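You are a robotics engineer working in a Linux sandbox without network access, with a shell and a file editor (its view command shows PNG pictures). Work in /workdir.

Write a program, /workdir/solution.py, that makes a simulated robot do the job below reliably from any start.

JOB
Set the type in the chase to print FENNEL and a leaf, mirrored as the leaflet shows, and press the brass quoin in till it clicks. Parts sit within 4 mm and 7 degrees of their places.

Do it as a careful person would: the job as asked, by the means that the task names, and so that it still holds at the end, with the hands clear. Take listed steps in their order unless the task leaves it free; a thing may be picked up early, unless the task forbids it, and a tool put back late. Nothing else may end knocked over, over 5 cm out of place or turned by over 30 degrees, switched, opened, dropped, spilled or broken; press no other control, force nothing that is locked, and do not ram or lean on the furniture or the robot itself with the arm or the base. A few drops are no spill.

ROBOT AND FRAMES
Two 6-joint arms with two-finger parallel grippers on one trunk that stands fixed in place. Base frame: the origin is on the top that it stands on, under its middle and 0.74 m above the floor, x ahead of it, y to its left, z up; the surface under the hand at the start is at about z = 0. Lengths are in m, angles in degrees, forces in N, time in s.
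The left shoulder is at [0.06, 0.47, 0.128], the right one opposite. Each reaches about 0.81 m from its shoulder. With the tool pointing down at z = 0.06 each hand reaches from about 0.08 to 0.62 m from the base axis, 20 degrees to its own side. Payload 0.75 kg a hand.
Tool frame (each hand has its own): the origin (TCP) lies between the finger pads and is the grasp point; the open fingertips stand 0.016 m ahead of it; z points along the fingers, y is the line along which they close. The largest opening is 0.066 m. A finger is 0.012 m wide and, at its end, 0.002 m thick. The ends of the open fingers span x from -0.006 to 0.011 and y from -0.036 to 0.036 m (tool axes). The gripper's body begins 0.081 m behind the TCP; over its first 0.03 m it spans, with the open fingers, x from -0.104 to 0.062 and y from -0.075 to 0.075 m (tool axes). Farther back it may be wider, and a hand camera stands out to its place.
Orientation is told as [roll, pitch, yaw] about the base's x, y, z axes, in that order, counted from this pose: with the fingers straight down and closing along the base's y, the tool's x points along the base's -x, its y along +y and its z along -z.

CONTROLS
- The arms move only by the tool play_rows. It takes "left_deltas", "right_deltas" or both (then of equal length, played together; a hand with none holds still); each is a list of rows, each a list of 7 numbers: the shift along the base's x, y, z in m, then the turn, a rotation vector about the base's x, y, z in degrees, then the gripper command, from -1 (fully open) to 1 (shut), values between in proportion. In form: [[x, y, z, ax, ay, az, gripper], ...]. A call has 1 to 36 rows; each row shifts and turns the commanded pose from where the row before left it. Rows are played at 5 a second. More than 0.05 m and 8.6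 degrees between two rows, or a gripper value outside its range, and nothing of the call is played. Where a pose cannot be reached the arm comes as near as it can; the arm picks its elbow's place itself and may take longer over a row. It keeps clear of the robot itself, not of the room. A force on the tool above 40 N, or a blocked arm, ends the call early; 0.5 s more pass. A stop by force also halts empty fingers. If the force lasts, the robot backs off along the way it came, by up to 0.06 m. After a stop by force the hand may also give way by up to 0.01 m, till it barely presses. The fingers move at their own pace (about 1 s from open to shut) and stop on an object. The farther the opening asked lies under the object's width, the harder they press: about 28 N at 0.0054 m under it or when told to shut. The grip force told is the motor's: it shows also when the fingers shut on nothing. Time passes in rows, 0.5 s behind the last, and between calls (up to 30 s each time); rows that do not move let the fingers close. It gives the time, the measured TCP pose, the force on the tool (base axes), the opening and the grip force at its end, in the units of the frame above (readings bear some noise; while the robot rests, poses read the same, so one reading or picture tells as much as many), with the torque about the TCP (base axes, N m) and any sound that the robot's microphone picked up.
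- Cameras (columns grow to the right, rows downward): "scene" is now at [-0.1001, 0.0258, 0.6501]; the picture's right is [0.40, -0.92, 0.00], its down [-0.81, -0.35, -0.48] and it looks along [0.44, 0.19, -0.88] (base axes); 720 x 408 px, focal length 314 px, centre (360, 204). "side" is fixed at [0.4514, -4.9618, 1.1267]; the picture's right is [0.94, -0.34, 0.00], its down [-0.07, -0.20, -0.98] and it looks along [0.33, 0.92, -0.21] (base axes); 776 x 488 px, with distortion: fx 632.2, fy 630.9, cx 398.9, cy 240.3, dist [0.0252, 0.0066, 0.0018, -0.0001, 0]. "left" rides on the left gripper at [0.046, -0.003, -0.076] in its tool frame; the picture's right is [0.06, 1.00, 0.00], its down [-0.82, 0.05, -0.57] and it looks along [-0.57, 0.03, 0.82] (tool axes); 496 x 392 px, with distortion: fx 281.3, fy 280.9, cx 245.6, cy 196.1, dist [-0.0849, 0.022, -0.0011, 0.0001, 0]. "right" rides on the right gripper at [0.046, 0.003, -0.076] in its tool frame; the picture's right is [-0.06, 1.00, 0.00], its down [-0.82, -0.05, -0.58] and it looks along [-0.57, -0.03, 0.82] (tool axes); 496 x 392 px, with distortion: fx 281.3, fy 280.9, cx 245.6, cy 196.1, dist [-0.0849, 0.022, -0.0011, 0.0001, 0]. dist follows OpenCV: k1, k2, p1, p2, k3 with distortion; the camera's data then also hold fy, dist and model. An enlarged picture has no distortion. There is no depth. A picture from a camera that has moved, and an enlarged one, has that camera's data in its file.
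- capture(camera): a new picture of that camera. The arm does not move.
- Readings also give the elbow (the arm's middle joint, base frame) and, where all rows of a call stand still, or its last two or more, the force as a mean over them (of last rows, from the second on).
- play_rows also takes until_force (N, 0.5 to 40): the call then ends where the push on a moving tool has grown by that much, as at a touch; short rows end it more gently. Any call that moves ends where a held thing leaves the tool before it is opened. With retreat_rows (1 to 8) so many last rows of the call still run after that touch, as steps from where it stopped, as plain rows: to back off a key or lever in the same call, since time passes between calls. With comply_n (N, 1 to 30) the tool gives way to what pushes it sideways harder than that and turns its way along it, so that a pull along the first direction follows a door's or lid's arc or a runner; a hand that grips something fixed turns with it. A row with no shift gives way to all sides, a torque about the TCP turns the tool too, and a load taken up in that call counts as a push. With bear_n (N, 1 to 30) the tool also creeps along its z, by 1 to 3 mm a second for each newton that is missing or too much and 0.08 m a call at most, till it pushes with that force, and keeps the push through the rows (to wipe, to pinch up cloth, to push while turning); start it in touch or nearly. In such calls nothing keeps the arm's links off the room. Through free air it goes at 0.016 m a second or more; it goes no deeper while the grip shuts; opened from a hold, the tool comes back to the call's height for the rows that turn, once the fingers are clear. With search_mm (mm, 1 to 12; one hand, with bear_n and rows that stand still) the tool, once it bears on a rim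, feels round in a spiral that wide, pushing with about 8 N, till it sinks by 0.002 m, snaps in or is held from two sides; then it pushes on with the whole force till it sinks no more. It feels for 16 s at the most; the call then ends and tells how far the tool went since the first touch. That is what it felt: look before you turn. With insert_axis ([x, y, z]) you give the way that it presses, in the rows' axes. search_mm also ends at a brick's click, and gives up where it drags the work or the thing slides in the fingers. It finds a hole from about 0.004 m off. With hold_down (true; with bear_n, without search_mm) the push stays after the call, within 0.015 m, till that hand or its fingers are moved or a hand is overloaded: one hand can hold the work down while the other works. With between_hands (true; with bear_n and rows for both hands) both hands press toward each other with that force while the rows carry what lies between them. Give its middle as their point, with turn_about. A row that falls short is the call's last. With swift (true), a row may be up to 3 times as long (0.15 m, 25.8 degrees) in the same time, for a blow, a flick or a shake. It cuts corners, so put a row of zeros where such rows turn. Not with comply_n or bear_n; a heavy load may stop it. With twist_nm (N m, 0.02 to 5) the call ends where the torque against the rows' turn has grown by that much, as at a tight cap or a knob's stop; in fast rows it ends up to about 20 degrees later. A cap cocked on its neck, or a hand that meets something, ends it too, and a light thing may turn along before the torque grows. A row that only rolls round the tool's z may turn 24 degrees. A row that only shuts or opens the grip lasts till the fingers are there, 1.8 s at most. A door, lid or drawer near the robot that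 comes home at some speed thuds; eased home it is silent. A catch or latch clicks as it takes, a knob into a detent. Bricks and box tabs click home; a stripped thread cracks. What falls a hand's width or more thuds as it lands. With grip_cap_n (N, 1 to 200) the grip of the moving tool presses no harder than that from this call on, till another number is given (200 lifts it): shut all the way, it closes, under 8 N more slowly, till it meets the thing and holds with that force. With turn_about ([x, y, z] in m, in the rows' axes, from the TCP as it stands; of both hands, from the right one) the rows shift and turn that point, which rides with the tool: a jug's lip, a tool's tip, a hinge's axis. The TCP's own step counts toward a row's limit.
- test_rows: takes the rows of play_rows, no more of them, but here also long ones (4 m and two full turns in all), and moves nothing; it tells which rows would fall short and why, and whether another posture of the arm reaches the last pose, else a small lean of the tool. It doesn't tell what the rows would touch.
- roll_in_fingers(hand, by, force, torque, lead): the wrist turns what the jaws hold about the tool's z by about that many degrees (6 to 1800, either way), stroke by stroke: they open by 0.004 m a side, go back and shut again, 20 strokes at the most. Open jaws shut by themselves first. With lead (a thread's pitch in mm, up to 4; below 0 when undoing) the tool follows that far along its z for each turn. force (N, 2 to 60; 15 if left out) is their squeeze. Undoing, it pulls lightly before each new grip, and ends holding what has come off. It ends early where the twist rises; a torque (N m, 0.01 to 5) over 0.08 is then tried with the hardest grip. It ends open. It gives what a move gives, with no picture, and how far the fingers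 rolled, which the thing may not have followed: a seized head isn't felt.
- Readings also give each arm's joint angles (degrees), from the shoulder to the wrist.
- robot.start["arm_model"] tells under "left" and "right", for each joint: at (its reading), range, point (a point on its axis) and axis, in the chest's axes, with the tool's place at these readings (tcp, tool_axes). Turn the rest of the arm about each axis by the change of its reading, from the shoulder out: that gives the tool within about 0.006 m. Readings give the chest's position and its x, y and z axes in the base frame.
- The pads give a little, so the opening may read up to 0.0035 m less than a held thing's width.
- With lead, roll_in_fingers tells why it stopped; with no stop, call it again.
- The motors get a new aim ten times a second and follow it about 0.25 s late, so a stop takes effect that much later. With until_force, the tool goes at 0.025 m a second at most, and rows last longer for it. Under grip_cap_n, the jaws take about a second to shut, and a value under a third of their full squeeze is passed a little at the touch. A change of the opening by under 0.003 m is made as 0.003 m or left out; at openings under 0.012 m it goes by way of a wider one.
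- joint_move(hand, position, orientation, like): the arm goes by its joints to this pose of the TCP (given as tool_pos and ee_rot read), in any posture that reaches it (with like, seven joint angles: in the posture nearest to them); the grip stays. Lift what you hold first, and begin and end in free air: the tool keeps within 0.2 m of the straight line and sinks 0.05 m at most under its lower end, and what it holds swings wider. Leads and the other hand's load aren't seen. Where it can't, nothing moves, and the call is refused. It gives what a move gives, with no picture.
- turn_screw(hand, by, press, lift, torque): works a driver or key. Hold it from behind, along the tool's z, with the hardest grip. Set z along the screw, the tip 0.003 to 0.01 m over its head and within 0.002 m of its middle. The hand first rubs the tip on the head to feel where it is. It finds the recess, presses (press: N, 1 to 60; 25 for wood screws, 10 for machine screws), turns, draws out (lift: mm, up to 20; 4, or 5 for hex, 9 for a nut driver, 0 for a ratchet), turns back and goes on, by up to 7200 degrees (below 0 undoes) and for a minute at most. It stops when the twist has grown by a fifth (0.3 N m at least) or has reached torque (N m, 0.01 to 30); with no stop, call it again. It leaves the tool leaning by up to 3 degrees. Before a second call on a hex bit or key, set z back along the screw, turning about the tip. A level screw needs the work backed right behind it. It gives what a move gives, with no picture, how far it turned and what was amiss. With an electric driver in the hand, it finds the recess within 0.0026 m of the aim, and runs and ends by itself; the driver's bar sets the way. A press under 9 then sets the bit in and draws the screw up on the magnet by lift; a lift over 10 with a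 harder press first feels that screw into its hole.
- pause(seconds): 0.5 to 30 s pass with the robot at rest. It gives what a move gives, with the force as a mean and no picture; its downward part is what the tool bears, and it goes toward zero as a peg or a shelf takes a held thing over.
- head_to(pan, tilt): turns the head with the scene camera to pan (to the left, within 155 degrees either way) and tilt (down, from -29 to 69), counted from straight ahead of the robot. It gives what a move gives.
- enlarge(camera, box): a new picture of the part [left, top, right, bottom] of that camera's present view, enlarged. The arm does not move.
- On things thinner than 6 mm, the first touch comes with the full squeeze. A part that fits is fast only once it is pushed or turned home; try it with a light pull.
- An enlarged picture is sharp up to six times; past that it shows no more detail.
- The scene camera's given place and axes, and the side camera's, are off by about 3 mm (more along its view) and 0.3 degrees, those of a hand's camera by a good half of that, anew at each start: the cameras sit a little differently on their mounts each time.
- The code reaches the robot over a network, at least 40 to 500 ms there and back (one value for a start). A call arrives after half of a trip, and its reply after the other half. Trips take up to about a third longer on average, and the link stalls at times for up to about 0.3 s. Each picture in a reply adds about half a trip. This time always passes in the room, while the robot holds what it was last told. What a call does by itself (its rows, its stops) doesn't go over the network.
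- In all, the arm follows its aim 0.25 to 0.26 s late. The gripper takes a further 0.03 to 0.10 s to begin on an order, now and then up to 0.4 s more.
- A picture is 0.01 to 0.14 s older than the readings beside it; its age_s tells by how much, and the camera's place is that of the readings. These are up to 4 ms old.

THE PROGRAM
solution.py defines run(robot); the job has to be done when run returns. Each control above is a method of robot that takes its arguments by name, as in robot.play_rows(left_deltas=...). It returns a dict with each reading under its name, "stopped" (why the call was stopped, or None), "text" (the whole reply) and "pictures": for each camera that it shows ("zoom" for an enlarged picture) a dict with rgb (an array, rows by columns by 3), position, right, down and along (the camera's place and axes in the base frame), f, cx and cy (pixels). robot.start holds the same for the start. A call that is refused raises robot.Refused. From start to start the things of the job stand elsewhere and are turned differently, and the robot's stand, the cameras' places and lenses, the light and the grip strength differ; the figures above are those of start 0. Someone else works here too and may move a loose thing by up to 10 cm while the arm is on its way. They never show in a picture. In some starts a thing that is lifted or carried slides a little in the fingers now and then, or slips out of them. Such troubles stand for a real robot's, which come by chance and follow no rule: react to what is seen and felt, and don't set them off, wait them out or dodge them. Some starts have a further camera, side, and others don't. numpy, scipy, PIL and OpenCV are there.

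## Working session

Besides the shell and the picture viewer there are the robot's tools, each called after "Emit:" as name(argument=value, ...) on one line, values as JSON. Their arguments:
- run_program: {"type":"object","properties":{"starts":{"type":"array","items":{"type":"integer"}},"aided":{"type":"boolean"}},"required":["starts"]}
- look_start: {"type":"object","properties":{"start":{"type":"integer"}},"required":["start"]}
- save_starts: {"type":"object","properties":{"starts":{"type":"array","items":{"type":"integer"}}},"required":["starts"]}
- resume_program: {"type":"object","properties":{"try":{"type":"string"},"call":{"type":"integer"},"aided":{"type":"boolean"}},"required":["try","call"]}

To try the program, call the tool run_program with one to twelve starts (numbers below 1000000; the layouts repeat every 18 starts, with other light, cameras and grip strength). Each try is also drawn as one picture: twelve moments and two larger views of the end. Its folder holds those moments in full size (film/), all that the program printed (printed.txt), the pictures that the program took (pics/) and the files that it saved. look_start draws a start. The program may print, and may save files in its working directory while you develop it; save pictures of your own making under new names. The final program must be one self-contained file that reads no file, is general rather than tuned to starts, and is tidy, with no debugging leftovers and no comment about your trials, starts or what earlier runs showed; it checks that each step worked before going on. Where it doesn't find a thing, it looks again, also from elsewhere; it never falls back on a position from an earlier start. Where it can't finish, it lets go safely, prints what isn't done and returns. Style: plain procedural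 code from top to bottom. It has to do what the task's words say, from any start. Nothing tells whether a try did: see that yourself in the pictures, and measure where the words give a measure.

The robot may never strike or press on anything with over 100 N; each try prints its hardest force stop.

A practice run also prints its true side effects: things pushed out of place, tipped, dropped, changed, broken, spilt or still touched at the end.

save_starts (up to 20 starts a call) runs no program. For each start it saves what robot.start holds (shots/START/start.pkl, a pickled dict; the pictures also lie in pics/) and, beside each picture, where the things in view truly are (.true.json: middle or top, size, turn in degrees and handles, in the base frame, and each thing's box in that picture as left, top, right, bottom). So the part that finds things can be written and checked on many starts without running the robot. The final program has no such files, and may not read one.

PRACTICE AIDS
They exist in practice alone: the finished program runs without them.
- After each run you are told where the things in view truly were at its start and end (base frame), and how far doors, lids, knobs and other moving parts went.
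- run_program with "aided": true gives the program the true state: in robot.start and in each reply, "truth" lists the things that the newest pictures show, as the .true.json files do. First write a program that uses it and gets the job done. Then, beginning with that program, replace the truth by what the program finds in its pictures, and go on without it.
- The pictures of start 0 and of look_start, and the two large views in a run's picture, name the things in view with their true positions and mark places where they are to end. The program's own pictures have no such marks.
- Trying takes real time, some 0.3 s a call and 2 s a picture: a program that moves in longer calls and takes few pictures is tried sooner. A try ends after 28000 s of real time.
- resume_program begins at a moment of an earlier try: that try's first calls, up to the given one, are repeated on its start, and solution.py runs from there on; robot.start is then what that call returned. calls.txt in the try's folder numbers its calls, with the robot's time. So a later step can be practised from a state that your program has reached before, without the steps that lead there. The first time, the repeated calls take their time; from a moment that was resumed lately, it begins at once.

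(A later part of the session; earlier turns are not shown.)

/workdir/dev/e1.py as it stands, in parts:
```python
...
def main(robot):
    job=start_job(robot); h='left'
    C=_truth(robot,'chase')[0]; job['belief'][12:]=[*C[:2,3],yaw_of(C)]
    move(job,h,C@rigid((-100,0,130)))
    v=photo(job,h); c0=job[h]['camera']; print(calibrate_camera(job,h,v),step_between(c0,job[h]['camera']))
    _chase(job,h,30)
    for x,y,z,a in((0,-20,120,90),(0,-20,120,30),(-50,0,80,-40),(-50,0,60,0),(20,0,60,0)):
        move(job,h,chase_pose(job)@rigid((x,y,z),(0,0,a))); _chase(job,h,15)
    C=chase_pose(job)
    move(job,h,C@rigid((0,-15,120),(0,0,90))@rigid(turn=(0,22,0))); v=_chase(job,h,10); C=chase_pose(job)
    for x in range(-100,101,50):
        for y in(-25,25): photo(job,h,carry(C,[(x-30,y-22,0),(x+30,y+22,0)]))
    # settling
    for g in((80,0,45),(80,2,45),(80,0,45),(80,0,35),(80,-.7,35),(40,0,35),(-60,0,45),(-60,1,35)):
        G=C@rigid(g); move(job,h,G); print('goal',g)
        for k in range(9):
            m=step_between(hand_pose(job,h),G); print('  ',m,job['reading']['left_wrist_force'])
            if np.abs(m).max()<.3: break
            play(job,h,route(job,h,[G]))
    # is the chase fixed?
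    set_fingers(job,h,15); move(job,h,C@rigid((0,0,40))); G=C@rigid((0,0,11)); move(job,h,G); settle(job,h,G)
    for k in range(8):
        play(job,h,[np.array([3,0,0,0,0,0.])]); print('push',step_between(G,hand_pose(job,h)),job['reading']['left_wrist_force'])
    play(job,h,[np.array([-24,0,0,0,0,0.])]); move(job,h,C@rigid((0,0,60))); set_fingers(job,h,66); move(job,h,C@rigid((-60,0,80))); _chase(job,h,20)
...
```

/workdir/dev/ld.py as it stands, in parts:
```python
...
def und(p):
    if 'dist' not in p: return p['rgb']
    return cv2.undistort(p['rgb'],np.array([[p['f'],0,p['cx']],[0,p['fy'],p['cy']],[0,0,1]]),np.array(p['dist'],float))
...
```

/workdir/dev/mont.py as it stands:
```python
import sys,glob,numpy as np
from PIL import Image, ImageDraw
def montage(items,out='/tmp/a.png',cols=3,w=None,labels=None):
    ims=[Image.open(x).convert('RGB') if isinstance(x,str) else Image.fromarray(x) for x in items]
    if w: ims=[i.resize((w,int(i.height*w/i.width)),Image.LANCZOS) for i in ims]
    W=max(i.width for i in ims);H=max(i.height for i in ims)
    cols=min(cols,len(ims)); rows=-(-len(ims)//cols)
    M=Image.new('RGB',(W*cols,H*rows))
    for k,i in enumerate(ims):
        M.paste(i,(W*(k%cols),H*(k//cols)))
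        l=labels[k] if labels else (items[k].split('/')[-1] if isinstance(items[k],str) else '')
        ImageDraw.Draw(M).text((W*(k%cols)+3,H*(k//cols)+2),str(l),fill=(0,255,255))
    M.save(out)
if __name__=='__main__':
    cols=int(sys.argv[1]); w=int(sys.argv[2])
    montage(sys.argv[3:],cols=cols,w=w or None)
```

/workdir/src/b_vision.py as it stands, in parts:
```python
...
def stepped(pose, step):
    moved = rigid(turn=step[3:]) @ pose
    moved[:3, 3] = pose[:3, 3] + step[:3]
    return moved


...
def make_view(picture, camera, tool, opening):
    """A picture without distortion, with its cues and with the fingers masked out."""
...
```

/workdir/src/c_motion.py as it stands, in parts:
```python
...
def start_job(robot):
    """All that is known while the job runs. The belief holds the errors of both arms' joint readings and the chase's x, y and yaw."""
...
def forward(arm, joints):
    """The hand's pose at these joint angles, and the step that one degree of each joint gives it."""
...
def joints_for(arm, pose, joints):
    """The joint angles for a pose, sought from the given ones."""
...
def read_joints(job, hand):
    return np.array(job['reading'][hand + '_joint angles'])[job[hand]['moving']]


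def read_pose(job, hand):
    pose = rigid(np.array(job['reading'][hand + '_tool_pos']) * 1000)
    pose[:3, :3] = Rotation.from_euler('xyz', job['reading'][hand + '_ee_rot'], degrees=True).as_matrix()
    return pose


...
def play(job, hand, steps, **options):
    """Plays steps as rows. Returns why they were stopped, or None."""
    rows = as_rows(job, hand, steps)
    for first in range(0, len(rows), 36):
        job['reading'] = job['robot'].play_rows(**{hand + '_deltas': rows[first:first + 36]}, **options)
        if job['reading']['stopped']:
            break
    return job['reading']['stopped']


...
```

Emit:
run_program(starts=[0], aided=true)

```text
start 0: the program ran to its end; ended at 139 s after 128 calls; force stops 0; side effects: none; picture: runs/010_start0/film.png
truly, at the start (base frame, m): leaf ornament block middle [0.218, 0.495, 0.012], turned -62.0 degrees; letter l block middle [0.37, -0.02, 0.012], turned 46.0 degrees; letter e block middle [0.278, -0.056, 0.012], turned 100.0 degrees; letter n block middle [0.366, 0.346, 0.012], turned 100.0 degrees; letter n block middle [0.104, 0.241, 0.012], turned 7.0 degrees; letter e block middle [0.229, -0.168, 0.012], turned -57.0 degrees; letter f block middle [0.33, 0.477, 0.012], turned -45.0 degrees; brass quoin middle [0.225, -0.099, 0.01], turned 19.0 degrees; letter t block middle [0.37, 0.22, 0.012], turned -90.0 degrees; yard calathea middle [0.673, -0.455, 0.095], turned -111.0 degrees; leaflet middle [0.576, 0.268, 0.133], turned -99.0 degrees; type chase middle [0.275, 0.15, 0.011], turned -90.0 degrees; letter h block middle [0.37, 0.08, 0.012], turned -90.0 degrees
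truly, at the end (base frame, m): leaf ornament block middle [0.218, 0.495, 0.012], turned -62.0 degrees; letter l block middle [0.37, -0.02, 0.012], turned 46.0 degrees; letter e block middle [0.278, -0.056, 0.012], turned 100.0 degrees; letter n block middle [0.366, 0.346, 0.012], turned 100.0 degrees; letter n block middle [0.104, 0.241, 0.012], turned 7.0 degrees; letter e block middle [0.229, -0.168, 0.012], turned -57.0 degrees; letter f block middle [0.33, 0.477, 0.012], turned -45.0 degrees; brass quoin middle [0.225, -0.099, 0.01], turned 19.0 degrees; type chase middle [0.275, 0.15, 0.011], turned -90.0 degrees; letter t block middle [0.37, 0.22, 0.012], turned -90.0 degrees; letter h block middle [0.37, 0.08, 0.012], turned -90.0 degrees; leaflet middle [0.576, 0.268, 0.133], turned -99.0 degrees; yard calathea middle [0.673, -0.455, 0.095], turned -111.0 degrees
.39 -1.18 -0.12  0.02 -0.06] [0.8, 0.2, -7.1]
   [ 0.44  1.29 -1.58  0.07 -0.09 -0.06] [3.8, -8.1, -3.3]
   [ 0.14  1.13 -0.33  0.39  0.19 -0.04] [8.3, -15.9, -2.0]
goal (40, 0, 35)
   [ 0.28  0.81 -0.67  0.12  0.05 -0.01] [7.5, -13.4, -2.2]
   [-0.54 -0.01 -1.17  0.11  0.15 -0.01] [7.4, -13.0, -2.7]
   [-0.35 -0.24 -1.26  0.2  -0.04 -0.01] [5.3, -7.9, -3.8]
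   [-0.64 -0.53 -1.36  0.1   0.06  0.09] [5.0, -7.9, -2.9]
   [-0.66 -0.52 -1.47  0.1   0.05  0.09] [5.2, -6.7, -1.1]
   [-0.63 -0.8  -1.47  0.02  0.15 -0.01] [-0.9, 2.1, -4.1]
   [ 0.18 -0.42 -1.66  0.11  0.05 -0.01] [-2.4, 6.0, -2.3]
   [ 0.08 -0.2  -1.86  0.12  0.15 -0.01] [-2.8, 4.7, 0.2]
   [-0.03  0.4  -1.98  0.22  0.15 -0.  ] [-1.4, 3.1, 0.9]
goal (-60, 0, 45)
   [ 0.21  2.58  6.39 -0.97 -0.86  0.12] [8.4, -10.6, -2.7]
   [ 0.51  0.34  0.67 -0.15 -0.19  0.14] [8.3, -10.1, -2.5]
   [ 0.19 -0.35 -0.33 -0.05 -0.09  0.04] [7.5, -10.2, -3.3]
   [-0.01 -0.46 -0.35 -0.04 -0.1  -0.06] [8.1, -9.7, -1.7]
   [-0.56 -0.75  0.18  0.38  0.38 -0.04] [10.0, -10.3, -2.0]
   [-0.17 -1.14  0.09  0.28  0.28 -0.04] [3.2, -2.3, -6.0]
   [ 0.89 -1.17 -1.54  0.06 -0.1  -0.16] [-2.1, 4.1, -5.6]
   [ 0.9  -0.68 -1.76  0.06 -0.1  -0.16] [-2.3, 4.5, -1.7]
   [-0.1   0.63 -2.31  0.37  0.19 -0.15] [-5.9, 6.8, -0.6]
goal (-60, 1, 35)
   [-1.77  3.2  -2.11  0.08  0.29  0.17] [0.7, -0.9, 5.7]
   [ 1.16 -0.19  2.07 -0.23 -0.    0.17] [2.6, -4.5, 3.2]
   [ 1.34 -0.32  2.38 -0.14 -0.2  -0.03] [1.6, -3.4, 2.8]
   [ 0.21 -1.65  2.49 -0.24 -0.3  -0.33] [-2.1, 1.3, -3.2]
   [ 0.21 -1.65  2.39 -0.25 -0.3  -0.14] [-1.2, 3.1, -5.3]
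   [-0.09 -0.95  1.09 -0.26 -0.29  0.16] [-0.1, 1.8, -5.7]
   [ 0.32 -0.31  0.98 -0.15 -0.2   0.26] [-1.5, 2.7, -6.2]
   [ 0.63  0.52  0.56 -0.23  0.    0.17] [2.2, -2.1, -5.0]
   [ 0.34  1.4   0.34 -0.02 -0.01 -0.03] [4.5, -6.2, -4.6]
push [ 2.07 -1.81  0.73 -0.13 -0.09 -0.68] [-4.1, 4.8, -4.6]
push [ 4.91 -2.48  2.55 -0.33 -0.29 -0.68] [-4.3, 4.1, -4.4]
push [ 5.92 -2.57  3.75 -0.32 -0.2  -0.77] [-7.5, 5.8, -1.2]
push [ 6.03 -3.24  4.73 -0.41 -0.1  -0.77] [-13.3, 12.0, -1.2]
push [11.15 -3.97  7.89 -0.7  -0.39 -0.77] [-6.9, 8.9, 0.9]
push [16.79 -3.02  8.23 -0.8  -0.6  -0.67] [-7.8, 8.7, 1.2]
push [20.32 -2.77  8.04 -0.89 -0.71 -0.67] [-8.1, 10.2, 0.1]
push [23.48 -3.24  8.17 -0.88 -0.81 -0.67] [-9.3, 9.0, -0.1]
chase 0.65 0.88 [ 0.33  0.78  0.06 -0.04  0.    0.06] -> [ 0.23  0.53  0.06 -0.04  0.01  0.05] [  0.01  -0.05  -0.06  -0.76  -1.81   2.71 282.41 151.84 -89.71]
calls 128 views 19 cpu 2 clock [138.2]
```

```bash
cd /workdir; cat runs/010_start0/printed.txt
```

```text
True [ 2.25  1.53 -1.62 -0.   -0.    0.  ]
chase 0.75 0.91 [-7.9   7.18 -1.39  0.99  2.03 -2.34] -> [-0.11  0.07  0.31  0.09  0.26 -0.01] [ -0.    -0.01  -0.02  -0.59  -1.87  -0.02 277.11 151.63 -92.5 ]
chase 0.61 0.92 [ 4.35 -0.52 -1.36 -0.69  0.58 -0.05] -> [ 0.26  0.39 -0.44 -0.67  0.12 -0.15] [  0.02  -0.09  -0.06  -0.98  -1.92   2.38 283.35 152.06 -90.12]
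chase 0.57 0.96 [-0.23 -1.16  0.21  0.72 -0.2   0.16] -> [-0.13 -1.07  0.08  0.66 -0.18  0.18] [ -0.    -0.09  -0.04  -0.93  -1.99   2.33 283.27 151.69 -90.16]
chase 0.45 0.71 [ 0.02 -0.24  1.86  0.22 -3.02 -0.03] -> [ 0.15 -0.14  1.83  0.16 -2.7  -0.01] [ -0.    -0.06  -0.06  -0.63  -1.84   2.18 281.7  151.23 -90.2 ]
chase 0.66 0.87 [ 0.3   0.01  0.07 -0.09  0.36  0.05] -> [ 0.15  0.    0.05 -0.06  0.27  0.02] [  0.    -0.06  -0.06  -0.74  -1.88   2.18 282.21 151.37 -90.24]
chase 0.44 0.91 [ 0.84  0.7   0.19  0.08  0.41 -0.04] -> [ 0.37  0.41  0.14  0.03  0.34 -0.03] [  0.    -0.05  -0.07  -0.78  -1.95   2.46 282.95 151.39 -89.98]
chase 0.55 0.95 [-0.47 -0.88 -0.01 -0.58 -1.37  0.1 ] -> [-0.47 -0.31  0.1  -0.38 -1.28  0.04] [ -0.    -0.05  -0.06  -0.77  -1.82   2.72 282.41 151.66 -89.71]
goal (80, 0, 45)
   [-0.35 -2.14  0.16 -0.49 -1.25 -0.52] [-3.2, 5.9, 1.8]
   [-0.79  0.65 -0.05 -0.25 -0.26  0.31] [-0.7, 2.7, 2.2]
   [-0.39  1.01  2.81 -0.03  0.13  0.33] [4.9, -6.4, 3.2]
   [ 0.64 -0.42  4.43 -0.23 -0.07  0.03] [5.5, -10.0, 0.6]
   [ 1.03 -1.75  4.17 -0.64 -0.25  0.02] [-1.9, 4.0, -5.3]
   [ 1.21 -0.4   2.88 -0.34 -0.36  0.02] [1.5, -5.7, -3.3]
   [ 0.82 -0.42  2.67 -0.33 -0.17 -0.28] [4.2, -6.5, -3.8]
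   [-0.08  0.18  0.71 -0.02  0.12 -0.17] [4.6, -8.3, -4.6]
   [-0.6   0.26  0.4   0.16 -0.07  0.33] [2.0, -3.1, -6.9]
goal (80, 2, 45)
   [ 0.91  0.18 -1.72  0.18  0.21 -0.17] [1.0, -2.1, -4.8]
   [ 1.12  0.37 -3.01  0.16  0.13  0.33] [-4.1, 4.9, -6.4]
   [-1.03 -0.45 -3.32  0.26  0.03  0.13] [-4.0, 4.5, -3.1]
   [-1.72 -0.55 -3.54  0.28  0.32 -0.37] [-4.4, 8.7, -0.9]
   [-1.21  0.44 -3.66  0.38  0.31 -0.17] [-4.7, 9.3, -0.1]
   [-0.6   1.34 -3.36  0.47  0.31  0.03] [-0.5, 3.2, 3.2]
   [ 0.78  1.48  0.71  0.26 -0.18  0.03] [-4.4, 5.6, 2.0]
   [ 0.4  -0.13  1.04 -0.24 -0.06  0.02] [-3.0, 5.9, 0.6]
   [ 0.19 -0.12  1.23 -0.24 -0.06  0.02] [1.8, -4.7, 3.3]
goal (80, 0, 45)
   [-1.6  -0.43  1.44 -0.34 -0.06  0.02] [4.2, -5.9, 0.5]
   [-0.2  -1.64  3.97 -0.44 -0.16  0.02] [4.0, -6.4, -0.1]
   [ 0.93 -1.03  3.87 -0.35 -0.26  0.02] [4.1, -6.4, -0.7]
   [ 0.81 -0.43  2.36 -0.34 -0.37  0.02] [-0.8, 3.1, -5.9]
   [ 0.51 -0.05  1.94 -0.24 -0.27  0.02] [4.9, -7.1, -5.1]
   [-0.28  1.08 -0.23  0.37  0.21  0.04] [8.5, -15.2, -2.0]
   [-0.28 -0.32 -0.9  -0.02  0.22  0.03] [2.7, -4.5, -5.2]
   [ 0.11 -0.03 -1.1   0.08  0.02 -0.07] [2.1, -4.1, -3.6]
   [ 0.12 -0.03 -1.3   0.17  0.12 -0.07] [2.3, -4.6, -1.6]
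goal (80, 0, 35)
   [-0.18  1.52 -7.9   0.89  0.38 -0.05] [3.5, -6.6, 2.8]
   [-0.26  1.18 -5.48  0.78  0.4   0.36] [-1.3, -1.3, 4.1]
   [ 0.23 -0.01  1.02 -0.03 -0.08  0.15] [-3.1, 4.9, 1.4]
   [ 0.42 -0.4   1.54 -0.14 -0.17  0.14] [-5.0, 9.2, 0.3]
   [ 0.03 -0.72  0.95 -0.33 -0.17 -0.06] [-3.6, 4.6, 1.7]
   [-0.47 -0.5   0.93 -0.31  0.02 -0.35] [-1.2, 1.7, 1.9]
   [-0.74  0.01  1.61 -0.12  0.11 -0.05] [3.5, -6.0, 2.2]
   [-0.55 -0.1   1.81 -0.12  0.12 -0.05] [3.0, -4.5, 0.1]
   [ 1.14  0.22  2.25  0.07 -0.29 -0.15] [4.5, -8.9, 0.4]
goal (80, -0.7, 35)
   [ 0.52 -0.81  0.49 -0.45 -0.36  0.13] [-3.4, 6.1, -5.2]
   [-0.48 -0.07  0.44 -0.23 -0.07  0.24] [2.2, -3.6, -2.5]
   [-0.38  0.5   1.21  0.07 -0.08  0.05] [7.2, -12.7, -0.3]
   [ 0.13 -0.68  2.63 -0.12 -0.08 -0.05] [9.3, -14.7, -2.3]
   [ 0.14 -0.88  2.54 -0.12  0.02 -0.05] [4.8, -7.4, -4.6]
   [ 0.32 -1.38  1.26 -0.33 -0.07 -0.06] [1.0, -0.1, -8.6]
   [ 0.27  0.39 -1.18 -0.12  0.02 -0.06] [0.8, 0.2, -7.1]
   [ 0.44  1.29 -1.58  0.07 -0.09 -0.06] [3.8, -8.1, -3.3]
   [ 0.14  1.13 -0.33  0.39  0.19 -0.04] [8.3, -15.9, -2.0]
goal (40, 0, 35)
   [ 0.28  0.81 -0.67  0.12  0.05 -0.01] [7.5, -13.4, -2.2]
   [-0.54 -0.01 -1.17  0.11  0.15 -0.01] [7.4, -13.0, -2.7]
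   [-0.35 -0.24 -1.26  0.2  -0.04 -0.01] [5.3, -7.9, -3.8]
   [-0.64 -0.53 -1.36  0.1   0.06  0.09] [5.0, -7.9, -2.9]
   [-0.66 -0.52 -1.47  0.1   0.05  0.09] [5.2, -6.7, -1.1]
   [-0.63 -0.8  -1.47  0.02  0.15 -0.01] [-0.9, 2.1, -4.1]
   [ 0.18 -0.42 -1.66  0.11  0.05 -0.01] [-2.4, 6.0, -2.3]
   [ 0.08 -0.2  -1.86  0.12  0.15 -0.01] [-2.8, 4.7, 0.2]
   [-0.03  0.4  -1.98  0.22  0.15 -0.  ] [-1.4, 3.1, 0.9]
goal (-60, 0, 45)
   [ 0.21  2.58  6.39 -0.97 -0.86  0.12] [8.4, -10.6, -2.7]
   [ 0.51  0.34  0.67 -0.15 -0.19  0.14] [8.3, -10.1, -2.5]
   [ 0.19 -0.35 -0.33 -0.05 -0.09  0.04] [7.5, -10.2, -3.3]
   [-0.01 -0.46 -0.35 -0.04 -0.1  -0.06] [8.1, -9.7, -1.7]
   [-0.56 -0.75  0.18  0.38  0.38 -0.04] [10.0, -10.3, -2.0]
   [-0.17 -1.14  0.09  0.28  0.28 -0.04] [3.2, -2.3, -6.0]
   [ 0.89 -1.17 -1.54  0.06 -0.1  -0.16] [-2.1, 4.1, -5.6]
   [ 0.9  -0.68 -1.76  0.06 -0.1  -0.16] [-2.3, 4.5, -1.7]
   [-0.1   0.63 -2.31  0.37  0.19 -0.15] [-5.9, 6.8, -0.6]
goal (-60, 1, 35)
   [-1.77  3.2  -2.11  0.08  0.29  0.17] [0.7, -0.9, 5.7]
   [ 1.16 -0.19  2.07 -0.23 -0.    0.17] [2.6, -4.5, 3.2]
   [ 1.34 -0.32  2.38 -0.14 -0.2  -0.03] [1.6, -3.4, 2.8]
   [ 0.21 -1.65  2.49 -0.24 -0.3  -0.33] [-2.1, 1.3, -3.2]
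   [ 0.21 -1.65  2.39 -0.25 -0.3  -0.14] [-1.2, 3.1, -5.3]
   [-0.09 -0.95  1.09 -0.26 -0.29  0.16] [-0.1, 1.8, -5.7]
   [ 0.32 -0.31  0.98 -0.15 -0.2   0.26] [-1.5, 2.7, -6.2]
   [ 0.63  0.52  0.56 -0.23  0.    0.17] [2.2, -2.1, -5.0]
   [ 0.34  1.4   0.34 -0.02 -0.01 -0.03] [4.5, -6.2, -4.6]
push [ 2.07 -1.81  0.73 -0.13 -0.09 -0.68] [-4.1, 4.8, -4.6]
push [ 4.91 -2.48  2.55 -0.33 -0.29 -0.68] [-4.3, 4.1, -4.4]
push [ 5.92 -2.57  3.75 -0.32 -0.2  -0.77] [-7.5, 5.8, -1.2]
push [ 6.03 -3.24  4.73 -0.41 -0.1  -0.77] [-13.3, 12.0, -1.2]
push [11.15 -3.97  7.89 -0.7  -0.39 -0.77] [-6.9, 8.9, 0.9]
push [16.79 -3.02  8.23 -0.8  -0.6  -0.67] [-7.8, 8.7, 1.2]
push [20.32 -2.77  8.04 -0.89 -0.71 -0.67] [-8.1, 10.2, 0.1]
push [23.48 -3.24  8.17 -0.88 -0.81 -0.67] [-9.3, 9.0, -0.1]
chase 0.65 0.88 [ 0.33  0.78  0.06 -0.04  0.    0.06] -> [ 0.23  0.53  0.06 -0.04  0.01  0.05] [  0.01  -0.05  -0.06  -0.76  -1.81   2.71 282.41 151.84 -89.71]
calls 128 views 19 cpu 2 clock [138.2]
```

```bash
cd /workdir; cat >> dev/ld.py <<'E'
class _R: pass
def devjob(s=0):
    r=_R(); r.start=pickle.load(open(f'/workdir/shots/{s%18}/start.pkl','rb')); return start_job(r)
def load(run): return pickle.load(open(glob.glob(f'/workdir/runs/{run}*/data.pkl')[0],'rb'))
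def getview(d):
    v=make_view(d['pic'],d['camera'],d['tool'],d['opening']); v['rgb']=und(d['pic']); return v
E
cat > /tmp/t3.py <<'E'
exec(open('/workdir/dev/ld.py').read())
D=load('010_start0'); job=devjob(0); h='left'; arm=job[h]
cmd=read_pose(job,h); qc=read_joints(job,h); out=[]
for l in D['log']:
    if l['call']!='play_rows': continue
    for r in l['args']['left_deltas']: cmd=stepped(cmd,np.r_[np.array(r[:3])*1000,r[3:6]])
    job['reading']=l['out']; qr=joints_for(arm,read_pose(job,h),read_joints(job,h)); qc=joints_for(arm,cmd,qr)
    out.append((qc,qr)); print(l['n'],len(l['args']['left_deltas']),'dq',qr-out[-2][1] if len(out)>1 else '','cmd-read',qc-qr,l['out']['left_wrist_force'])
import matplotlib; matplotlib.use('Agg'); import matplotlib.pyplot as plt
A=np.array(out); f,ax=plt.subplots(2,3,figsize=(16,10))
for j in range(6):
    a=ax.flat[j]; dq=np.diff(A[8:-14,1,j]); e=(A[9:-14,0,j]-A[9:-14,1,j]); a.scatter(np.clip(dq,-1.5,1.5),e); a.grid(); a.set_title(j)
plt.savefig('/tmp/a.png')
E
python3 /tmp/t3.py | head -70
```

```text
1 16 dq  cmd-read [ 0.6   0.48  0.2  -0.73 -0.82  0.6 ] [-0.2, 2.5, 3.7]
4 16 dq [ 13.01  13.41 -12.37  -0.43   1.15 100.4 ] cmd-read [ 0.14  0.63 -0.84  0.36  0.51  0.04] [-6.1, 11.5, -4.0]
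6 11 dq [ -0.32   0.49  -1.19   0.77   0.87 -60.06] cmd-read [-0.01  0.57 -0.82 -0.14  0.28 -0.15] [-4.3, 8.2, -2.0]
8 13 dq [ -7.79  -0.35   9.92   0.5   -7.95 -78.2 ] cmd-read [ 0.29 -1.76  0.81 -0.72 -1.18  0.41] [8.3, -9.9, -0.5]
10 8 dq [ 0.87 -0.48  3.51 -2.19 -4.7  41.64] cmd-read [ 0.63 -1.36  0.29 -0.86 -0.54  1.01] [10.2, -9.6, -1.7]
12 5 dq [  6.15   7.81 -12.4    0.66   2.79   5.83] cmd-read [ 0.36  0.35 -0.51 -0.32 -0.03  0.67] [-6.5, 11.5, -1.7]
14 20 dq [ -7.99   2.65 -11.66  16.48  25.6   79.85] cmd-read [-0.24  0.37 -0.54  0.46  0.16 -0.08] [-10.6, 10.7, -2.0]
26 20 dq [ 11.24   9.33  -2.34 -14.84 -21.24 -76.53] cmd-read [ 0.4   0.34 -0.67 -0.72 -0.21  0.22] [-3.2, 5.9, 1.8]
27 1 dq [ 0.45  0.02 -0.09 -0.8  -0.63 -0.09] cmd-read [ 0.49 -0.04 -0.02 -0.84 -0.81  0.67] [-0.7, 2.7, 2.2]
28 1 dq [ 0.16 -0.02  0.61 -0.24 -0.98  0.23] cmd-read [ 0.42 -0.41  0.01 -0.72 -0.43  0.9 ] [4.9, -6.4, 3.2]
29 1 dq [-0.01 -0.02  0.36  0.08 -0.08  0.26] cmd-read [ 0.35 -0.76 -0.34 -0.66  0.03  0.84] [5.5, -10.0, 0.6]
30 1 dq [-0.02  0.02 -0.08 -0.04  0.51  0.01] cmd-read [ 0.31 -1.12 -0.61 -0.56 -0.02  0.77] [-1.9, 4.0, -5.3]
31 1 dq [-0.   -0.04 -0.21  0.26  0.05 -0.1 ] cmd-read [ 0.27 -1.43 -0.68 -0.73 -0.12  0.81] [1.5, -5.7, -3.3]
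32 1 dq [ 0.02 -0.05  0.03 -0.16 -0.09  0.38] cmd-read [ 0.2  -1.7  -0.77 -0.72 -0.13  0.46] [4.2, -6.5, -3.8]
33 1 dq [-0.02 -0.23 -0.03 -0.11 -0.15 -0.08] cmd-read [ 0.14 -1.74 -0.84 -0.59  0.01  0.18] [4.6, -8.3, -4.6]
34 1 dq [-0.16  0.   -0.06  0.27  0.   -0.76] cmd-read [ 0.25 -1.8  -0.83 -0.72  0.16  0.67] [2.0, -3.1, -6.9]
35 1 dq [ 0.04 -0.21  0.04 -0.2  -0.07  0.61] cmd-read [ 0.32 -1.64 -0.86 -0.69  0.38  0.56] [4.0, -5.4, -5.5]
36 2 dq [-0.   -0.01 -0.1  -0.06  0.2   0.02] cmd-read [ 0.16 -1.31 -1.05 -0.57  0.5   0.18] [1.0, -2.1, -4.8]
37 1 dq [ 0.   -0.04 -0.2   0.07  0.3  -0.52] cmd-read [-0.   -0.94 -1.03 -0.53  0.32  0.34] [-4.1, 4.9, -6.4]
38 1 dq [-0.34  0.02 -0.09  0.14  0.04 -0.19] cmd-read [ 0.19 -0.59 -0.93 -0.64  0.11  0.69] [-4.0, 4.5, -3.1]
39 1 dq [ 0.02 -0.07  0.07 -0.25 -0.16  0.61] cmd-read [ 0.35 -0.17 -0.9  -0.5   0.05  0.43] [-4.4, 8.7, -0.9]
40 1 dq [ 0.1   0.05 -0.11  0.05 -0.03 -0.12] cmd-read [ 0.41  0.2  -0.77 -0.41  0.03  0.29] [-4.7, 9.3, -0.1]
41 1 dq [ 0.1   0.06 -0.03  0.05 -0.11 -0.12] cmd-read [ 0.37  0.52 -0.61 -0.36  0.12  0.27] [-0.5, 3.2, 3.2]
42 1 dq [ 0.02  0.45  0.09  0.34 -0.11 -0.1 ] cmd-read [ 0.32  0.39 -0.55 -0.66  0.32  0.36] [-4.4, 5.6, 2.0]
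43 1 dq [ 0.01  0.04 -0.   -0.37  0.33  0.15] cmd-read [ 0.26  0.22 -0.49 -0.59  0.19  0.29] [-3.0, 5.9, 0.6]
44 1 dq [-0.02  0.03 -0.01 -0.   -0.02 -0.02] cmd-read [ 0.22  0.02 -0.41 -0.53  0.08  0.25] [1.8, -4.7, 3.3]
45 1 dq [ 0.02 -0.03  0.06  0.   -0.04  0.01] cmd-read [ 0.16 -0.15 -0.4  -0.46  0.    0.19] [-0.2, 0.4, -0.2]
46 2 dq [ 0.01  0.03 -0.03 -0.05  0.08  0.03] cmd-read [ 0.31 -0.53 -0.08 -0.34 -0.26  0.32] [4.2, -5.9, 0.5]
47 1 dq [ 0.06 -0.04  0.58  0.04 -0.4   0.05] cmd-read [ 0.4  -0.87 -0.34 -0.27 -0.13  0.41] [4.0, -6.4, -0.1]
48 1 dq [ 0.1  -0.03  0.03  0.15 -0.03  0.04] cmd-read [ 0.39 -1.16 -0.65 -0.34  0.05  0.45] [4.1, -6.4, -0.7]
49 1 dq [-0.01  0.02 -0.34  0.09  0.37 -0.04] cmd-read [ 0.39 -1.47 -0.63 -0.5  -0.14  0.53] [-0.8, 3.1, -5.9]
50 1 dq [ 0.01 -0.03 -0.04 -0.03 -0.07  0.02] cmd-read [ 0.39 -1.76 -0.54 -0.63 -0.28  0.58] [4.9, -7.1, -5.1]
51 1 dq [ 0.03 -0.4   0.2  -0.12 -0.57  0.05] cmd-read [ 0.36 -1.66 -0.66 -0.63  0.16  0.59] [8.5, -15.2, -2.0]
52 1 dq [ 0.01 -0.06 -0.05 -0.22  0.44  0.09] cmd-read [ 0.32 -1.51 -0.72 -0.41  0.17  0.49] [2.7, -4.5, -5.2]
53 1 dq [-0.04  0.01 -0.05  0.24  0.06 -0.02] cmd-read [ 0.31 -1.38 -0.71 -0.43  0.1   0.43] [2.1, -4.1, -3.6]
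54 1 dq [ 0.01 -0.1   0.12 -0.03 -0.15  0.02] cmd-read [ 0.3  -1.15 -0.82 -0.41  0.19  0.33] [2.3, -4.6, -1.6]
55 1 dq [ 0.02  0.07 -0.17  0.09  0.15 -0.01] cmd-read [ 0.26 -0.99 -0.76 -0.48  0.13  0.25] [-3.5, 3.6, -4.3]
56 2 dq [-0.   -0.03  0.82  0.03 -1.59 -0.04] cmd-read [ 0.23 -0.11 -0.58 -0.59  0.04  0.23] [3.5, -6.6, 2.8]
57 1 dq [-0.    0.2   0.17 -0.06 -0.28 -0.39] cmd-read [ 0.2   0.61 -0.66 -0.63  0.26  0.57] [-1.3, -1.3, 4.1]
58 1 dq [-0.02  0.84 -0.05  0.01  0.14  0.18] cmd-read [ 0.2   0.51 -0.71 -0.68  0.35  0.73] [-3.1, 4.9, 1.4]
59 1 dq [-0.02  0.05  0.03  0.03  0.06 -0.03] cmd-read [ 0.21  0.37 -0.79 -0.77  0.37  0.92] [-5.0, 9.2, 0.3]
60 1 dq [-0.02  0.05 -0.2  -0.11  0.32  0.23] cmd-read [ 0.25  0.17 -0.67 -0.76  0.07  0.89] [-3.6, 4.6, 1.7]
61 1 dq [ 0.03  0.01 -0.02 -0.17 -0.1   0.39] cmd-read [ 0.25 -0.03 -0.53 -0.58 -0.13  0.47] [-1.2, 1.7, 1.9]
62 1 dq [-0.01  0.02  0.11  0.01 -0.35 -0.31] cmd-read [ 0.27 -0.25 -0.5  -0.4   0.01  0.37] [3.5, -6.0, 2.2]
63 1 dq [ 0.02 -0.02  0.07  0.   -0.05  0.01] cmd-read [ 0.26 -0.45 -0.55 -0.23  0.21  0.25] [3.0, -4.5, 0.1]
64 1 dq [ 0.01 -0.04  0.16  0.48 -0.08 -0.08] cmd-read [ 0.25 -0.6  -0.75 -0.54  0.48  0.21] [4.5, -8.9, 0.4]
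65 1 dq [ 0.05  0.05 -0.08 -0.27  0.23 -0.04] cmd-read [ 0.19 -0.81 -0.89 -0.58  0.53  0.2 ] [-0.6, -0.1, -3.1]
66 2 dq [-0.02 -0.05 -0.28  0.06  0.61 -0.13] cmd-read [ 0.22 -1.01 -0.64 -0.68 -0.07  0.4 ] [-3.4, 6.1, -5.2]
67 1 dq [ 0.   -0.01  0.01 -0.16 -0.32 -0.04] cmd-read [ 0.26 -1.21 -0.39 -0.63 -0.36  0.66] [2.2, -3.6, -2.5]
68 1 dq [-0.02 -0.02  0.19  0.18 -0.43  0.1 ] cmd-read [ 0.32 -1.4  -0.33 -0.76 -0.21  0.83] [7.2, -12.7, -0.3]
69 1 dq [ 0.02 -0.01  0.32 -0.11 -0.14  0.17] cmd-read [ 0.35 -1.58 -0.6  -0.78  0.09  0.81] [9.3, -14.7, -2.3]
70 1 dq [ 0.02 -0.07  0.09 -0.09 -0.07  0.06] cmd-read [ 0.36 -1.67 -0.97 -0.7   0.45  0.73] [4.8, -7.4, -4.6]
71 1 dq [-0.   -0.06 -0.17 -0.02  0.45  0.02] cmd-read [ 0.37 -1.7  -1.17 -0.6   0.36  0.64] [1.0, -0.1, -8.6]
72 1 dq [ 0.09 -0.04 -0.44  0.02  0.26  0.09] cmd-read [ 0.28 -1.69 -0.92 -0.52  0.    0.47] [0.8, 0.2, -7.1]
73 1 dq [-0.01  0.02 -0.11  0.2  -0.03 -0.08] cmd-read [ 0.2  -1.73 -0.52 -0.64 -0.32  0.39] [3.8, -8.1, -3.3]
74 1 dq [-0.   -0.16  0.53 -0.1  -0.78  0.02] cmd-read [ 0.12 -1.62 -0.66 -0.65  0.12  0.27] [8.3, -15.9, -2.0]
75 1 dq [-0.03 -0.03  0.01  0.07  0.29 -0.05] cmd-read [ 0.07 -1.47 -0.81 -0.73  0.28  0.2 ] [2.1, -5.6, -5.4]
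76 3 dq [-2.67 -5.74  9.25 -0.07 -3.48 -2.68] cmd-read [-0.01 -1.56 -0.74 -0.66  0.4   0.11] [7.5, -13.4, -2.2]
77 1 dq [-0.11 -0.12  0.08 -0.09 -0.01 -0.07] cmd-read [ 0.02 -1.41 -0.73 -0.59  0.42  0.11] [7.4, -13.0, -2.7]
78 1 dq [-0.1  -0.04  0.04  0.24  0.03 -0.2 ] cmd-read [ 0.14 -1.22 -0.76 -0.75  0.41  0.3 ] [5.3, -7.9, -3.8]
79 1 dq [ 0.01 -0.01 -0.01 -0.16  0.04 -0.02] cmd-read [ 0.26 -1.02 -0.78 -0.77  0.36  0.51] [5.0, -7.9, -2.9]
80 1 dq [-0.   -0.01 -0.01 -0.    0.02  0.  ] cmd-read [ 0.37 -0.82 -0.8  -0.78  0.29  0.72] [5.2, -6.7, -1.1]
81 1 dq [ 0.04 -0.03  0.04 -0.15  0.01  0.21] cmd-read [ 0.44 -0.58 -0.85 -0.65  0.21  0.73] [-0.9, 2.1, -4.1]
82 1 dq [ 0.06 -0.05  0.03  0.15 -0.01 -0.01] cmd-read [ 0.46 -0.31 -0.94 -0.66  0.14  0.75] [-2.4, 6.0, -2.3]
83 1 dq [ 0.04 -0.01 -0.03 -0.09 -0.02  0.08] cmd-read [ 0.43 -0.01 -1.01 -0.59  0.09  0.69] [-2.8, 4.7, 0.2]
84 1 dq [ 0.01  0.04 -0.08  0.06 -0.04 -0.02] cmd-read [ 0.4   0.24 -0.99 -0.58  0.08  0.65] [-1.4, 3.1, 0.9]
85 1 dq [-0.02  0.   -0.    0.06 -0.08 -0.04] cmd-read [ 0.39  0.5  -0.98 -0.62  0.16  0.65] [-2.6, 4.7, 3.6]
86 6 dq [ -8.56 -12.32  17.86  -0.02  -3.9   -8.67] cmd-read [ 0.27 -1.31  0.12 -0.61 -0.52  0.69] [8.4, -10.6, -2.7]
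87 1 dq [-0.22 -1.51  0.74  0.02 -0.29 -0.25] cmd-read [ 0.2  -1.49  0.2  -0.67 -0.66  0.79] [8.3, -10.1, -2.5]
88 1 dq [-0.11 -0.24  0.09 -0.01  0.01 -0.01] cmd-read [ 0.24 -1.44  0.22 -0.73 -0.82  0.9 ] [7.5, -10.2, -3.3]Traceback (most recent call last):
  File "/tmp/t3.py", line 9, in <module>
    import matplotlib; matplotlib.use('Agg'); import matplotlib.pyplot as plt
    ^^^^^^^^^^^^^^^^^
ModuleNotFoundError: No module named 'matplotlib'
Exception ignored on flushing sys.stdout:
BrokenPipeError: [Errno 32] Broken pipe
```

```bash
cd /workdir; cat > /tmp/t3.py <<'E'
exec(open('/workdir/dev/ld.py').read())
D=load('010_start0'); job=devjob(0); h='left'; arm=job[h]
cmd=read_pose(job,h); qc=read_joints(job,h); out=[]
for l in D['log']:
    if l['call']!='play_rows': continue
    for r in l['args']['left_deltas']: cmd=stepped(cmd,np.r_[np.array(r[:3])*1000,r[3:6]])
    job['reading']=l['out']; qr=joints_for(arm,read_pose(job,h),read_joints(job,h)); qc=joints_for(arm,cmd,qr)
    J=forward(arm,qr)[1].copy(); J[:3]*=57.3/1000
    tau=J.T@np.r_[l['out']['left_wrist_force'],l['out']['left_moment']]
    out.append((qc,qr,tau))
    if l['n']>85 or l['n']<40: print(l['n'],'dq',qr-out[-2][1] if len(out)>1 else '','lag',qc-qr,'tau',tau)
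A=np.array(out)[7:58]
for j in range(6):
    x=A[:,0,j]-A[:,1,j]; p=np.polyfit(x,A[:,2,j],1); print(j,p,np.std(A[:,2,j]-np.polyval(p,x)),np.ptp(A[:,2,j]))
print(forward(arm,A[0,1])[1])
print(D['log'][30]['out']['text'])
# text
vs=D['views']; print(len(vs))
montage([v['pic']['rgb'] for v in vs[6:18]],cols=4)
E
python3 /tmp/t3.py
```

```text
1 dq  lag [ 0.6   0.48  0.2  -0.73 -0.82  0.6 ] tau [-0.52 -0.85 -0.21 -0.31  0.71  0.03]
4 dq [ 13.01  13.41 -12.37  -0.43   1.15 100.4 ] lag [ 0.14  0.63 -0.84  0.36  0.51  0.04] tau [-0.31  1.    4.46 -0.29  2.2  -0.01]
6 dq [ -0.32   0.49  -1.19   0.77   0.87 -60.06] lag [-0.01  0.57 -0.82 -0.14  0.28 -0.15] tau [-0.28  0.49  3.01 -0.06  1.68  0.03]
8 dq [ -7.79  -0.35   9.92   0.5   -7.95 -78.2 ] lag [ 0.29 -1.76  0.81 -0.72 -1.18  0.41] tau [-0.1   0.07 -3.76  0.11 -2.23  0.05]
10 dq [ 0.87 -0.48  3.51 -2.19 -4.7  41.64] lag [ 0.63 -1.36  0.29 -0.86 -0.54  1.01] tau [-0.59  0.3  -3.92 -0.23 -2.39 -0.02]
12 dq [  6.15   7.81 -12.4    0.66   2.79   5.83] lag [ 0.36  0.35 -0.51 -0.32 -0.03  0.67] tau [-0.27  0.84  4.31 -0.21  2.25 -0.05]
14 dq [ -7.99   2.65 -11.66  16.48  25.6   79.85] lag [-0.24  0.37 -0.54  0.46  0.16 -0.08] tau [ 1.13  0.15  3.98 -0.21  2.35 -0.01]
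26 dq [ 11.24   9.33  -2.34 -14.84 -21.24 -76.53] lag [ 0.4   0.34 -0.67 -0.72 -0.21  0.22] tau [-0.07 -0.01  1.97  0.05  1.72  0.05]
27 dq [ 0.45  0.02 -0.09 -0.8  -0.63 -0.09] lag [ 0.49 -0.04 -0.02 -0.84 -0.81  0.67] tau [-0.34 -0.47  0.59 -0.06  0.9   0.03]
28 dq [ 0.16 -0.02  0.61 -0.24 -0.98  0.23] lag [ 0.42 -0.41  0.01 -0.72 -0.43  0.9 ] tau [-0.56 -1.63 -3.02 -0.1  -1.23  0.02]
29 dq [-0.01 -0.02  0.36  0.08 -0.08  0.26] lag [ 0.35 -0.76 -0.34 -0.66  0.03  0.84] tau [ 0.1  -0.75 -3.46 -0.07 -1.98 -0.09]
30 dq [-0.02  0.02 -0.08 -0.04  0.51  0.01] lag [ 0.31 -1.12 -0.61 -0.56 -0.02  0.77] tau [-0.05  2.31  2.45 -0.15  0.47 -0.07]
31 dq [-0.   -0.04 -0.21  0.26  0.05 -0.1 ] lag [ 0.27 -1.43 -0.68 -0.73 -0.12  0.81] tau [ 0.65  1.48 -0.52  0.23 -0.79 -0.  ]
32 dq [ 0.02 -0.05  0.03 -0.16 -0.09  0.38] lag [ 0.2  -1.7  -0.77 -0.72 -0.13  0.46] tau [-0.22  1.55 -1.05 -0.03 -1.22 -0.02]
33 dq [-0.02 -0.23 -0.03 -0.11 -0.15 -0.08] lag [ 0.14 -1.74 -0.84 -0.59  0.01  0.18] tau [-0.06  1.8  -1.38  0.09 -1.59  0.05]
34 dq [-0.16  0.   -0.06  0.27  0.   -0.76] lag [ 0.25 -1.8  -0.83 -0.72  0.16  0.67] tau [-0.09  2.8   0.66 -0.16 -0.85 -0.02]
35 dq [ 0.04 -0.21  0.04 -0.2  -0.07  0.61] lag [ 0.32 -1.64 -0.86 -0.69  0.38  0.56] tau [-0.39  1.86 -0.78 -0.09 -1.57 -0.01]
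36 dq [-0.   -0.01 -0.1  -0.06  0.2   0.02] lag [ 0.16 -1.31 -1.05 -0.57  0.5   0.18] tau [ 0.02  1.91  0.48  0.1  -0.6   0.04]
37 dq [ 0.   -0.04 -0.2   0.07  0.3  -0.52] lag [-0.   -0.94 -1.03 -0.53  0.32  0.34] tau [ 0.57  2.91  3.34  0.1   0.86 -0.02]
38 dq [-0.34  0.02 -0.09  0.14  0.04 -0.19] lag [ 0.19 -0.59 -0.93 -0.64  0.11  0.69] tau [ 0.65  1.67  2.59  0.15  1.08 -0.07]
39 dq [ 0.02 -0.07  0.07 -0.25 -0.16  0.61] lag [ 0.35 -0.17 -0.9  -0.5   0.05  0.43] tau [-0.17  0.89  3.16 -0.08  1.84 -0.02]
86 dq [ -8.56 -12.32  17.86  -0.02  -3.9   -8.67] lag [ 0.27 -1.31  0.12 -0.61 -0.52  0.69] tau [ 0.1   0.33 -3.86  0.11 -2.36  0.04]
87 dq [-0.22 -1.51  0.74  0.02 -0.29 -0.25] lag [ 0.2  -1.49  0.2  -0.67 -0.66  0.79] tau [ 0.01  0.3  -3.75  0.17 -2.32  0.05]
88 dq [-0.11 -0.24  0.09 -0.01  0.01 -0.01] lag [ 0.24 -1.44  0.22 -0.73 -0.82  0.9 ] tau [ 0.36  0.54 -3.45  0.13 -2.31 -0.07]
89 dq [-0.04  0.01 -0.01  0.   -0.    0.06] lag [ 0.31 -1.4   0.24 -0.79 -0.98  0.96] tau [ 0.1   0.17 -3.68 -0.06 -2.13 -0.06]
90 dq [-0.05 -0.28  0.5  -0.11 -0.85 -0.01] lag [ 0.44 -1.08 -0.22 -0.74 -0.29  1.02] tau [-0.31  0.09 -4.29 -0.09 -2.54  0.  ]
91 dq [ 0.   -0.02  0.01  0.01  0.15  0.  ] lag [ 0.56 -0.73 -0.71 -0.68  0.24  1.06] tau [-0.28  1.39 -0.24 -0.17 -1.17 -0.03]
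92 dq [ 0.05 -0.04 -0.31  0.18  0.78  0.06] lag [ 0.64 -0.34 -0.88 -0.81  0.    1.04] tau [-0.32  1.78  2.63 -0.27  0.5  -0.03]
93 dq [ 0.06  0.04 -0.1   0.    0.06  0.06] lag [ 0.66 -0.   -0.94 -0.95 -0.3   0.98] tau [-0.39  1.22  2.52 -0.15  1.32  0.01]
94 dq [ 0.03 -0.03 -0.08 -0.02 -0.31  0.03] lag [ 0.66  0.37 -0.92 -1.07 -0.28  0.89] tau [0.04 1.09 3.69 0.05 2.13 0.  ]
95 dq [ 0.11 -0.03 -0.03 -0.34 -0.07 -0.02] lag [ 0.54  0.76 -0.87 -0.84 -0.2   0.81] tau [-0.51  0.17  3.45 -0.15  1.92  0.08]
96 dq [-0.01  1.77 -0.01  0.02 -1.48 -0.03] lag [ 0.32  0.53 -0.11 -0.65 -0.48  0.67] tau [ 0.01 -1.64 -1.44  0.    0.18  0.01]
97 dq [-0.01 -0.04  1.    0.02 -0.54 -0.02] lag [ 0.11  0.36 -0.34 -0.47 -0.25  0.54] tau [ 0.3  -1.1  -2.29  0.16 -0.64  0.01]
98 dq [-0.11  0.03  0.03  0.25  0.   -0.05] lag [ 0.01  0.14 -0.59 -0.55 -0.02  0.45] tau [ 0.4  -0.82 -1.61  0.1  -0.31 -0.06]
99 dq [-0.29  0.05 -0.04  0.01  0.13  0.01] lag [ 0.21 -0.11 -0.81 -0.64  0.08  0.35] tau [ 0.27  0.89  1.28  0.05  0.09 -0.02]
100 dq [ 0.   -0.01 -0.01 -0.01  0.02 -0.19] lag [ 0.39 -0.35 -1.02 -0.71  0.15  0.44] tau [-0.41  1.77  2.19 -0.15  0.34  0.03]
101 dq [ 0.05 -0.02 -0.27 -0.01  0.29 -0.24] lag [ 0.54 -0.57 -0.96 -0.78 -0.07  0.78] tau [-0.38  2.01  1.9  -0.26  0.23  0.01]
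102 dq [ 0.12 -0.06  0.05 -0.   -0.13  0.02] lag [ 0.56 -0.73 -0.96 -0.85 -0.16  1.11] tau [-0.14  2.18  2.49 -0.24  0.43 -0.06]
103 dq [ 0.25 -0.01 -0.08 -0.24  0.02  0.48] lag [ 0.34 -0.88 -0.88 -0.69 -0.25  0.96] tau [-0.06  1.66  0.31 -0.11 -0.43 -0.05]
104 dq [-0.02  0.03 -0.1   0.17 -0.09  0.08] lag [ 0.14 -1.06 -0.71 -0.68 -0.27  0.73] tau [ 0.26  1.3  -1.35  0.01 -1.24 -0.06]
105 dq [-0.2  -0.03  0.02  0.08 -0.06 -0.04] lag [ 0.14 -1.22 -0.55 -0.74 -0.23  0.53] tau [ 0.18  0.89 -2.38  0.06 -1.73 -0.01]
106 dq [-0.01 -0.05 -0.   -0.09 -0.02 -0.06] lag [ 0.14 -1.17 -0.55 -0.65 -0.21  0.59] tau [ 0.22  1.41 -1.11  0.03 -1.53 -0.02]
107 dq [ 5.34  5.17 -9.93  0.02  3.23  5.36] lag [ 0.68  0.86 -1.77 -0.84  0.7   1.  ] tau [ 0.02  0.49  3.75 -0.07  1.96 -0.05]
108 dq [ 0.71  4.53  0.2   0.01 -3.38  0.67] lag [ 0.48  1.   -1.06 -0.86  0.17  0.74] tau [-0.27 -2.09 -1.55 -0.02  0.17  0.02]
109 dq [-0.03  0.44  0.42  0.04 -0.58 -0.36] lag [ 0.34  0.78 -0.76 -0.91  0.12  0.82] tau [ 0.08 -2.1  -1.94  0.11 -0.09  0.05]
110 dq [ 0.05  0.08  0.11 -0.07 -0.11 -0.01] lag [ 0.15  0.48 -0.58 -0.9   0.18  0.89] tau [ 0.18 -1.73 -1.84  0.16 -0.22  0.06]
111 dq [-0.23 -0.05  0.5   0.04 -0.17 -0.15] lag [ 0.18  0.24 -0.9  -0.92  0.41  1.11] tau [ 0.48 -1.32 -2.    0.12 -0.46 -0.05]
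112 dq [-0.09  0.1  -0.14 -0.22  0.13  0.53] lag [ 0.31 -0.11 -1.08 -0.72  0.52  0.8 ] tau [-0.37  0.76  2.13 -0.12  0.85  0.02]
113 dq [-0.01 -0.06  0.04  0.26  0.05 -0.05] lag [ 0.44 -0.39 -1.31 -0.79  0.56  0.54] tau [ 0.06  1.26  2.44 -0.1   0.89 -0.06]
114 dq [ 0.21 -0.04 -0.29 -0.12  0.13  0.07] lag [ 0.37 -0.63 -1.26 -0.74  0.47  0.21] tau [-0.58  1.87  2.63 -0.2   0.67  0.06]
115 dq [ 0.01 -0.03 -0.08 -0.05 -0.03 -0.56] lag [ 0.28 -0.84 -1.13 -0.63  0.41  0.44] tau [-0.32  1.8   2.29 -0.04  0.54  0.08]
116 dq [-0.18  0.03 -0.43  0.1   0.1  -0.54] lag [ 0.1  -0.6  -1.12 -0.74  0.46  0.62] tau [0.15 2.04 3.09 0.18 0.89 0.09]
117 dq [-0.26 -0.   -0.42 -0.05  0.14 -0.23] lag [ 0.   -0.33 -1.13 -0.69  0.47  0.5 ] tau [0.4  1.89 2.84 0.24 0.78 0.04]
118 dq [-0.15  0.01 -0.29  0.08  0.34 -0.29] lag [-0.2  -0.07 -1.27 -0.78  0.28  0.43] tau [1.02 0.97 3.26 0.47 1.46 0.06]
119 dq [-0.02 -0.01 -0.21  0.16  0.21 -0.11] lag [-0.53  0.23 -1.49 -0.94  0.23  0.19] tau [1.51 1.82 6.39 0.65 3.23 0.03]
120 dq [-0.51  0.02 -0.75 -0.07  0.31 -0.47] lag [-0.37  0.49 -1.19 -0.87  0.08  0.32] tau [0.11 0.77 3.95 0.15 2.37 0.06]
121 dq [-0.68  0.27 -0.49 -0.12  0.02 -0.52] lag [-0.03  0.51 -1.15 -0.75  0.22  0.49] tau [0.37 0.49 3.8  0.27 2.25 0.08]
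122 dq [-0.41  0.25 -0.35 -0.02 -0.03 -0.4 ] lag [ 0.04  0.54 -1.25 -0.74  0.42  0.55] tau [0.07 0.89 4.41 0.14 2.36 0.08]
123 dq [-0.27  0.31 -0.52 -0.09  0.14 -0.22] lag [-0.02  0.52 -1.19 -0.65  0.45  0.44] tau [0.69 0.82 4.24 0.42 2.19 0.09]
124 dq [ 1.69 -1.28  2.36 -0.65 -1.17  2.03] lag [ 1.08 -0.45 -0.04  0.03  0.36  1.19] tau [-1.45 -3.47 -6.86 -0.89 -2.81 -0.1 ]
125 dq [ 1.6  -3.15 -1.83  1.05  8.27  1.61] lag [ 0.21 -1.67 -1.01 -0.22  0.52  0.57] tau [-0.57  2.74  1.66 -0.43 -0.52 -0.07]
126 dq [-0.04 -0.04 -0.05  0.15  0.07 -0.11] lag [ 0.25 -1.63 -0.96 -0.37  0.45  0.68] tau [ 0.47  0.78  1.7   0.13  0.48 -0.01]
127 dq [ -6.42 -11.36   7.24   0.08   1.43  -6.17] lag [ 0.09 -1.19 -0.4  -0.63  0.15  0.48] tau [ 0.26  0.16 -4.22  0.17 -3.02  0.02]
0 [-1.8  0.5] 0.25997530880219777 1.3672071563085928
1 [-1.18 -0.37] 1.0075219179765573 5.252881460565463
2 [-3.73 -2.83] 2.1014183062720555 8.161538145309601
3 [-0.42 -0.25] 0.12292201703635977 0.6030115311480341
4 [-0.24 -0.53] 1.352950010096722 5.084040263744423
5 [-0.07  0.03] 0.03416158711049836 0.18153831161847883
[[-6.84 -0.55 -2.69 -2.85 -1.76  0.  ]
 [-3.8   0.96  4.71 -1.67  3.01 -0.  ]
 [-0.   -7.82 -4.68  0.09  0.18 -0.  ]
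 [ 0.    0.87  0.87 -0.46  0.86  0.05]
 [ 0.    0.5   0.5   0.81  0.51 -0.03]
 [-1.    0.    0.    0.37 -0.03  1.  ]]
clock: 39.5
left_tool_pos: [0.2761, 0.0767, 0.0616]
left_ee_rot: [-2.0, 1.6, -92.2]
left_wrist_force: [1.5, -5.7, -3.3]
left_moment: [0.35, 0.15, -0.01]
left_opening: 0.066
left_gripper_force: 0.1
left_joint angles: [60.8, 24.8, 0.0, 87.6, 0.8, 70.0, -31.7]
left_elbow: [0.148, 0.3128, 0.375]
right_tool_pos: [0.3962, -0.4696, 0.2045]
right_ee_rot: [-0.1, 0.4, 0.3]
right_wrist_force: [0.1, -0.9, -0.4]
right_moment: [-0.02, -0.02, 0.03]
right_opening: 0.066
right_gripper_force: 0.0
right_joint angles: [0.1, -3.9, 0.0, 99.1, -0.1, 85.2, -0.2]
right_elbow: [0.0991, -0.47, 0.431]
left joints allow a turn about the tool's z of: [140.0, -200.0]
chest position: [-0.0001, 0.0001, 0.128]
chest axes: [[1.0, 0.0, 0.0], [0.0, 1.0, 0.0], [0.0, 0.0, 1.0]]
head pan, tilt: [23.3, 61.2]
19
```

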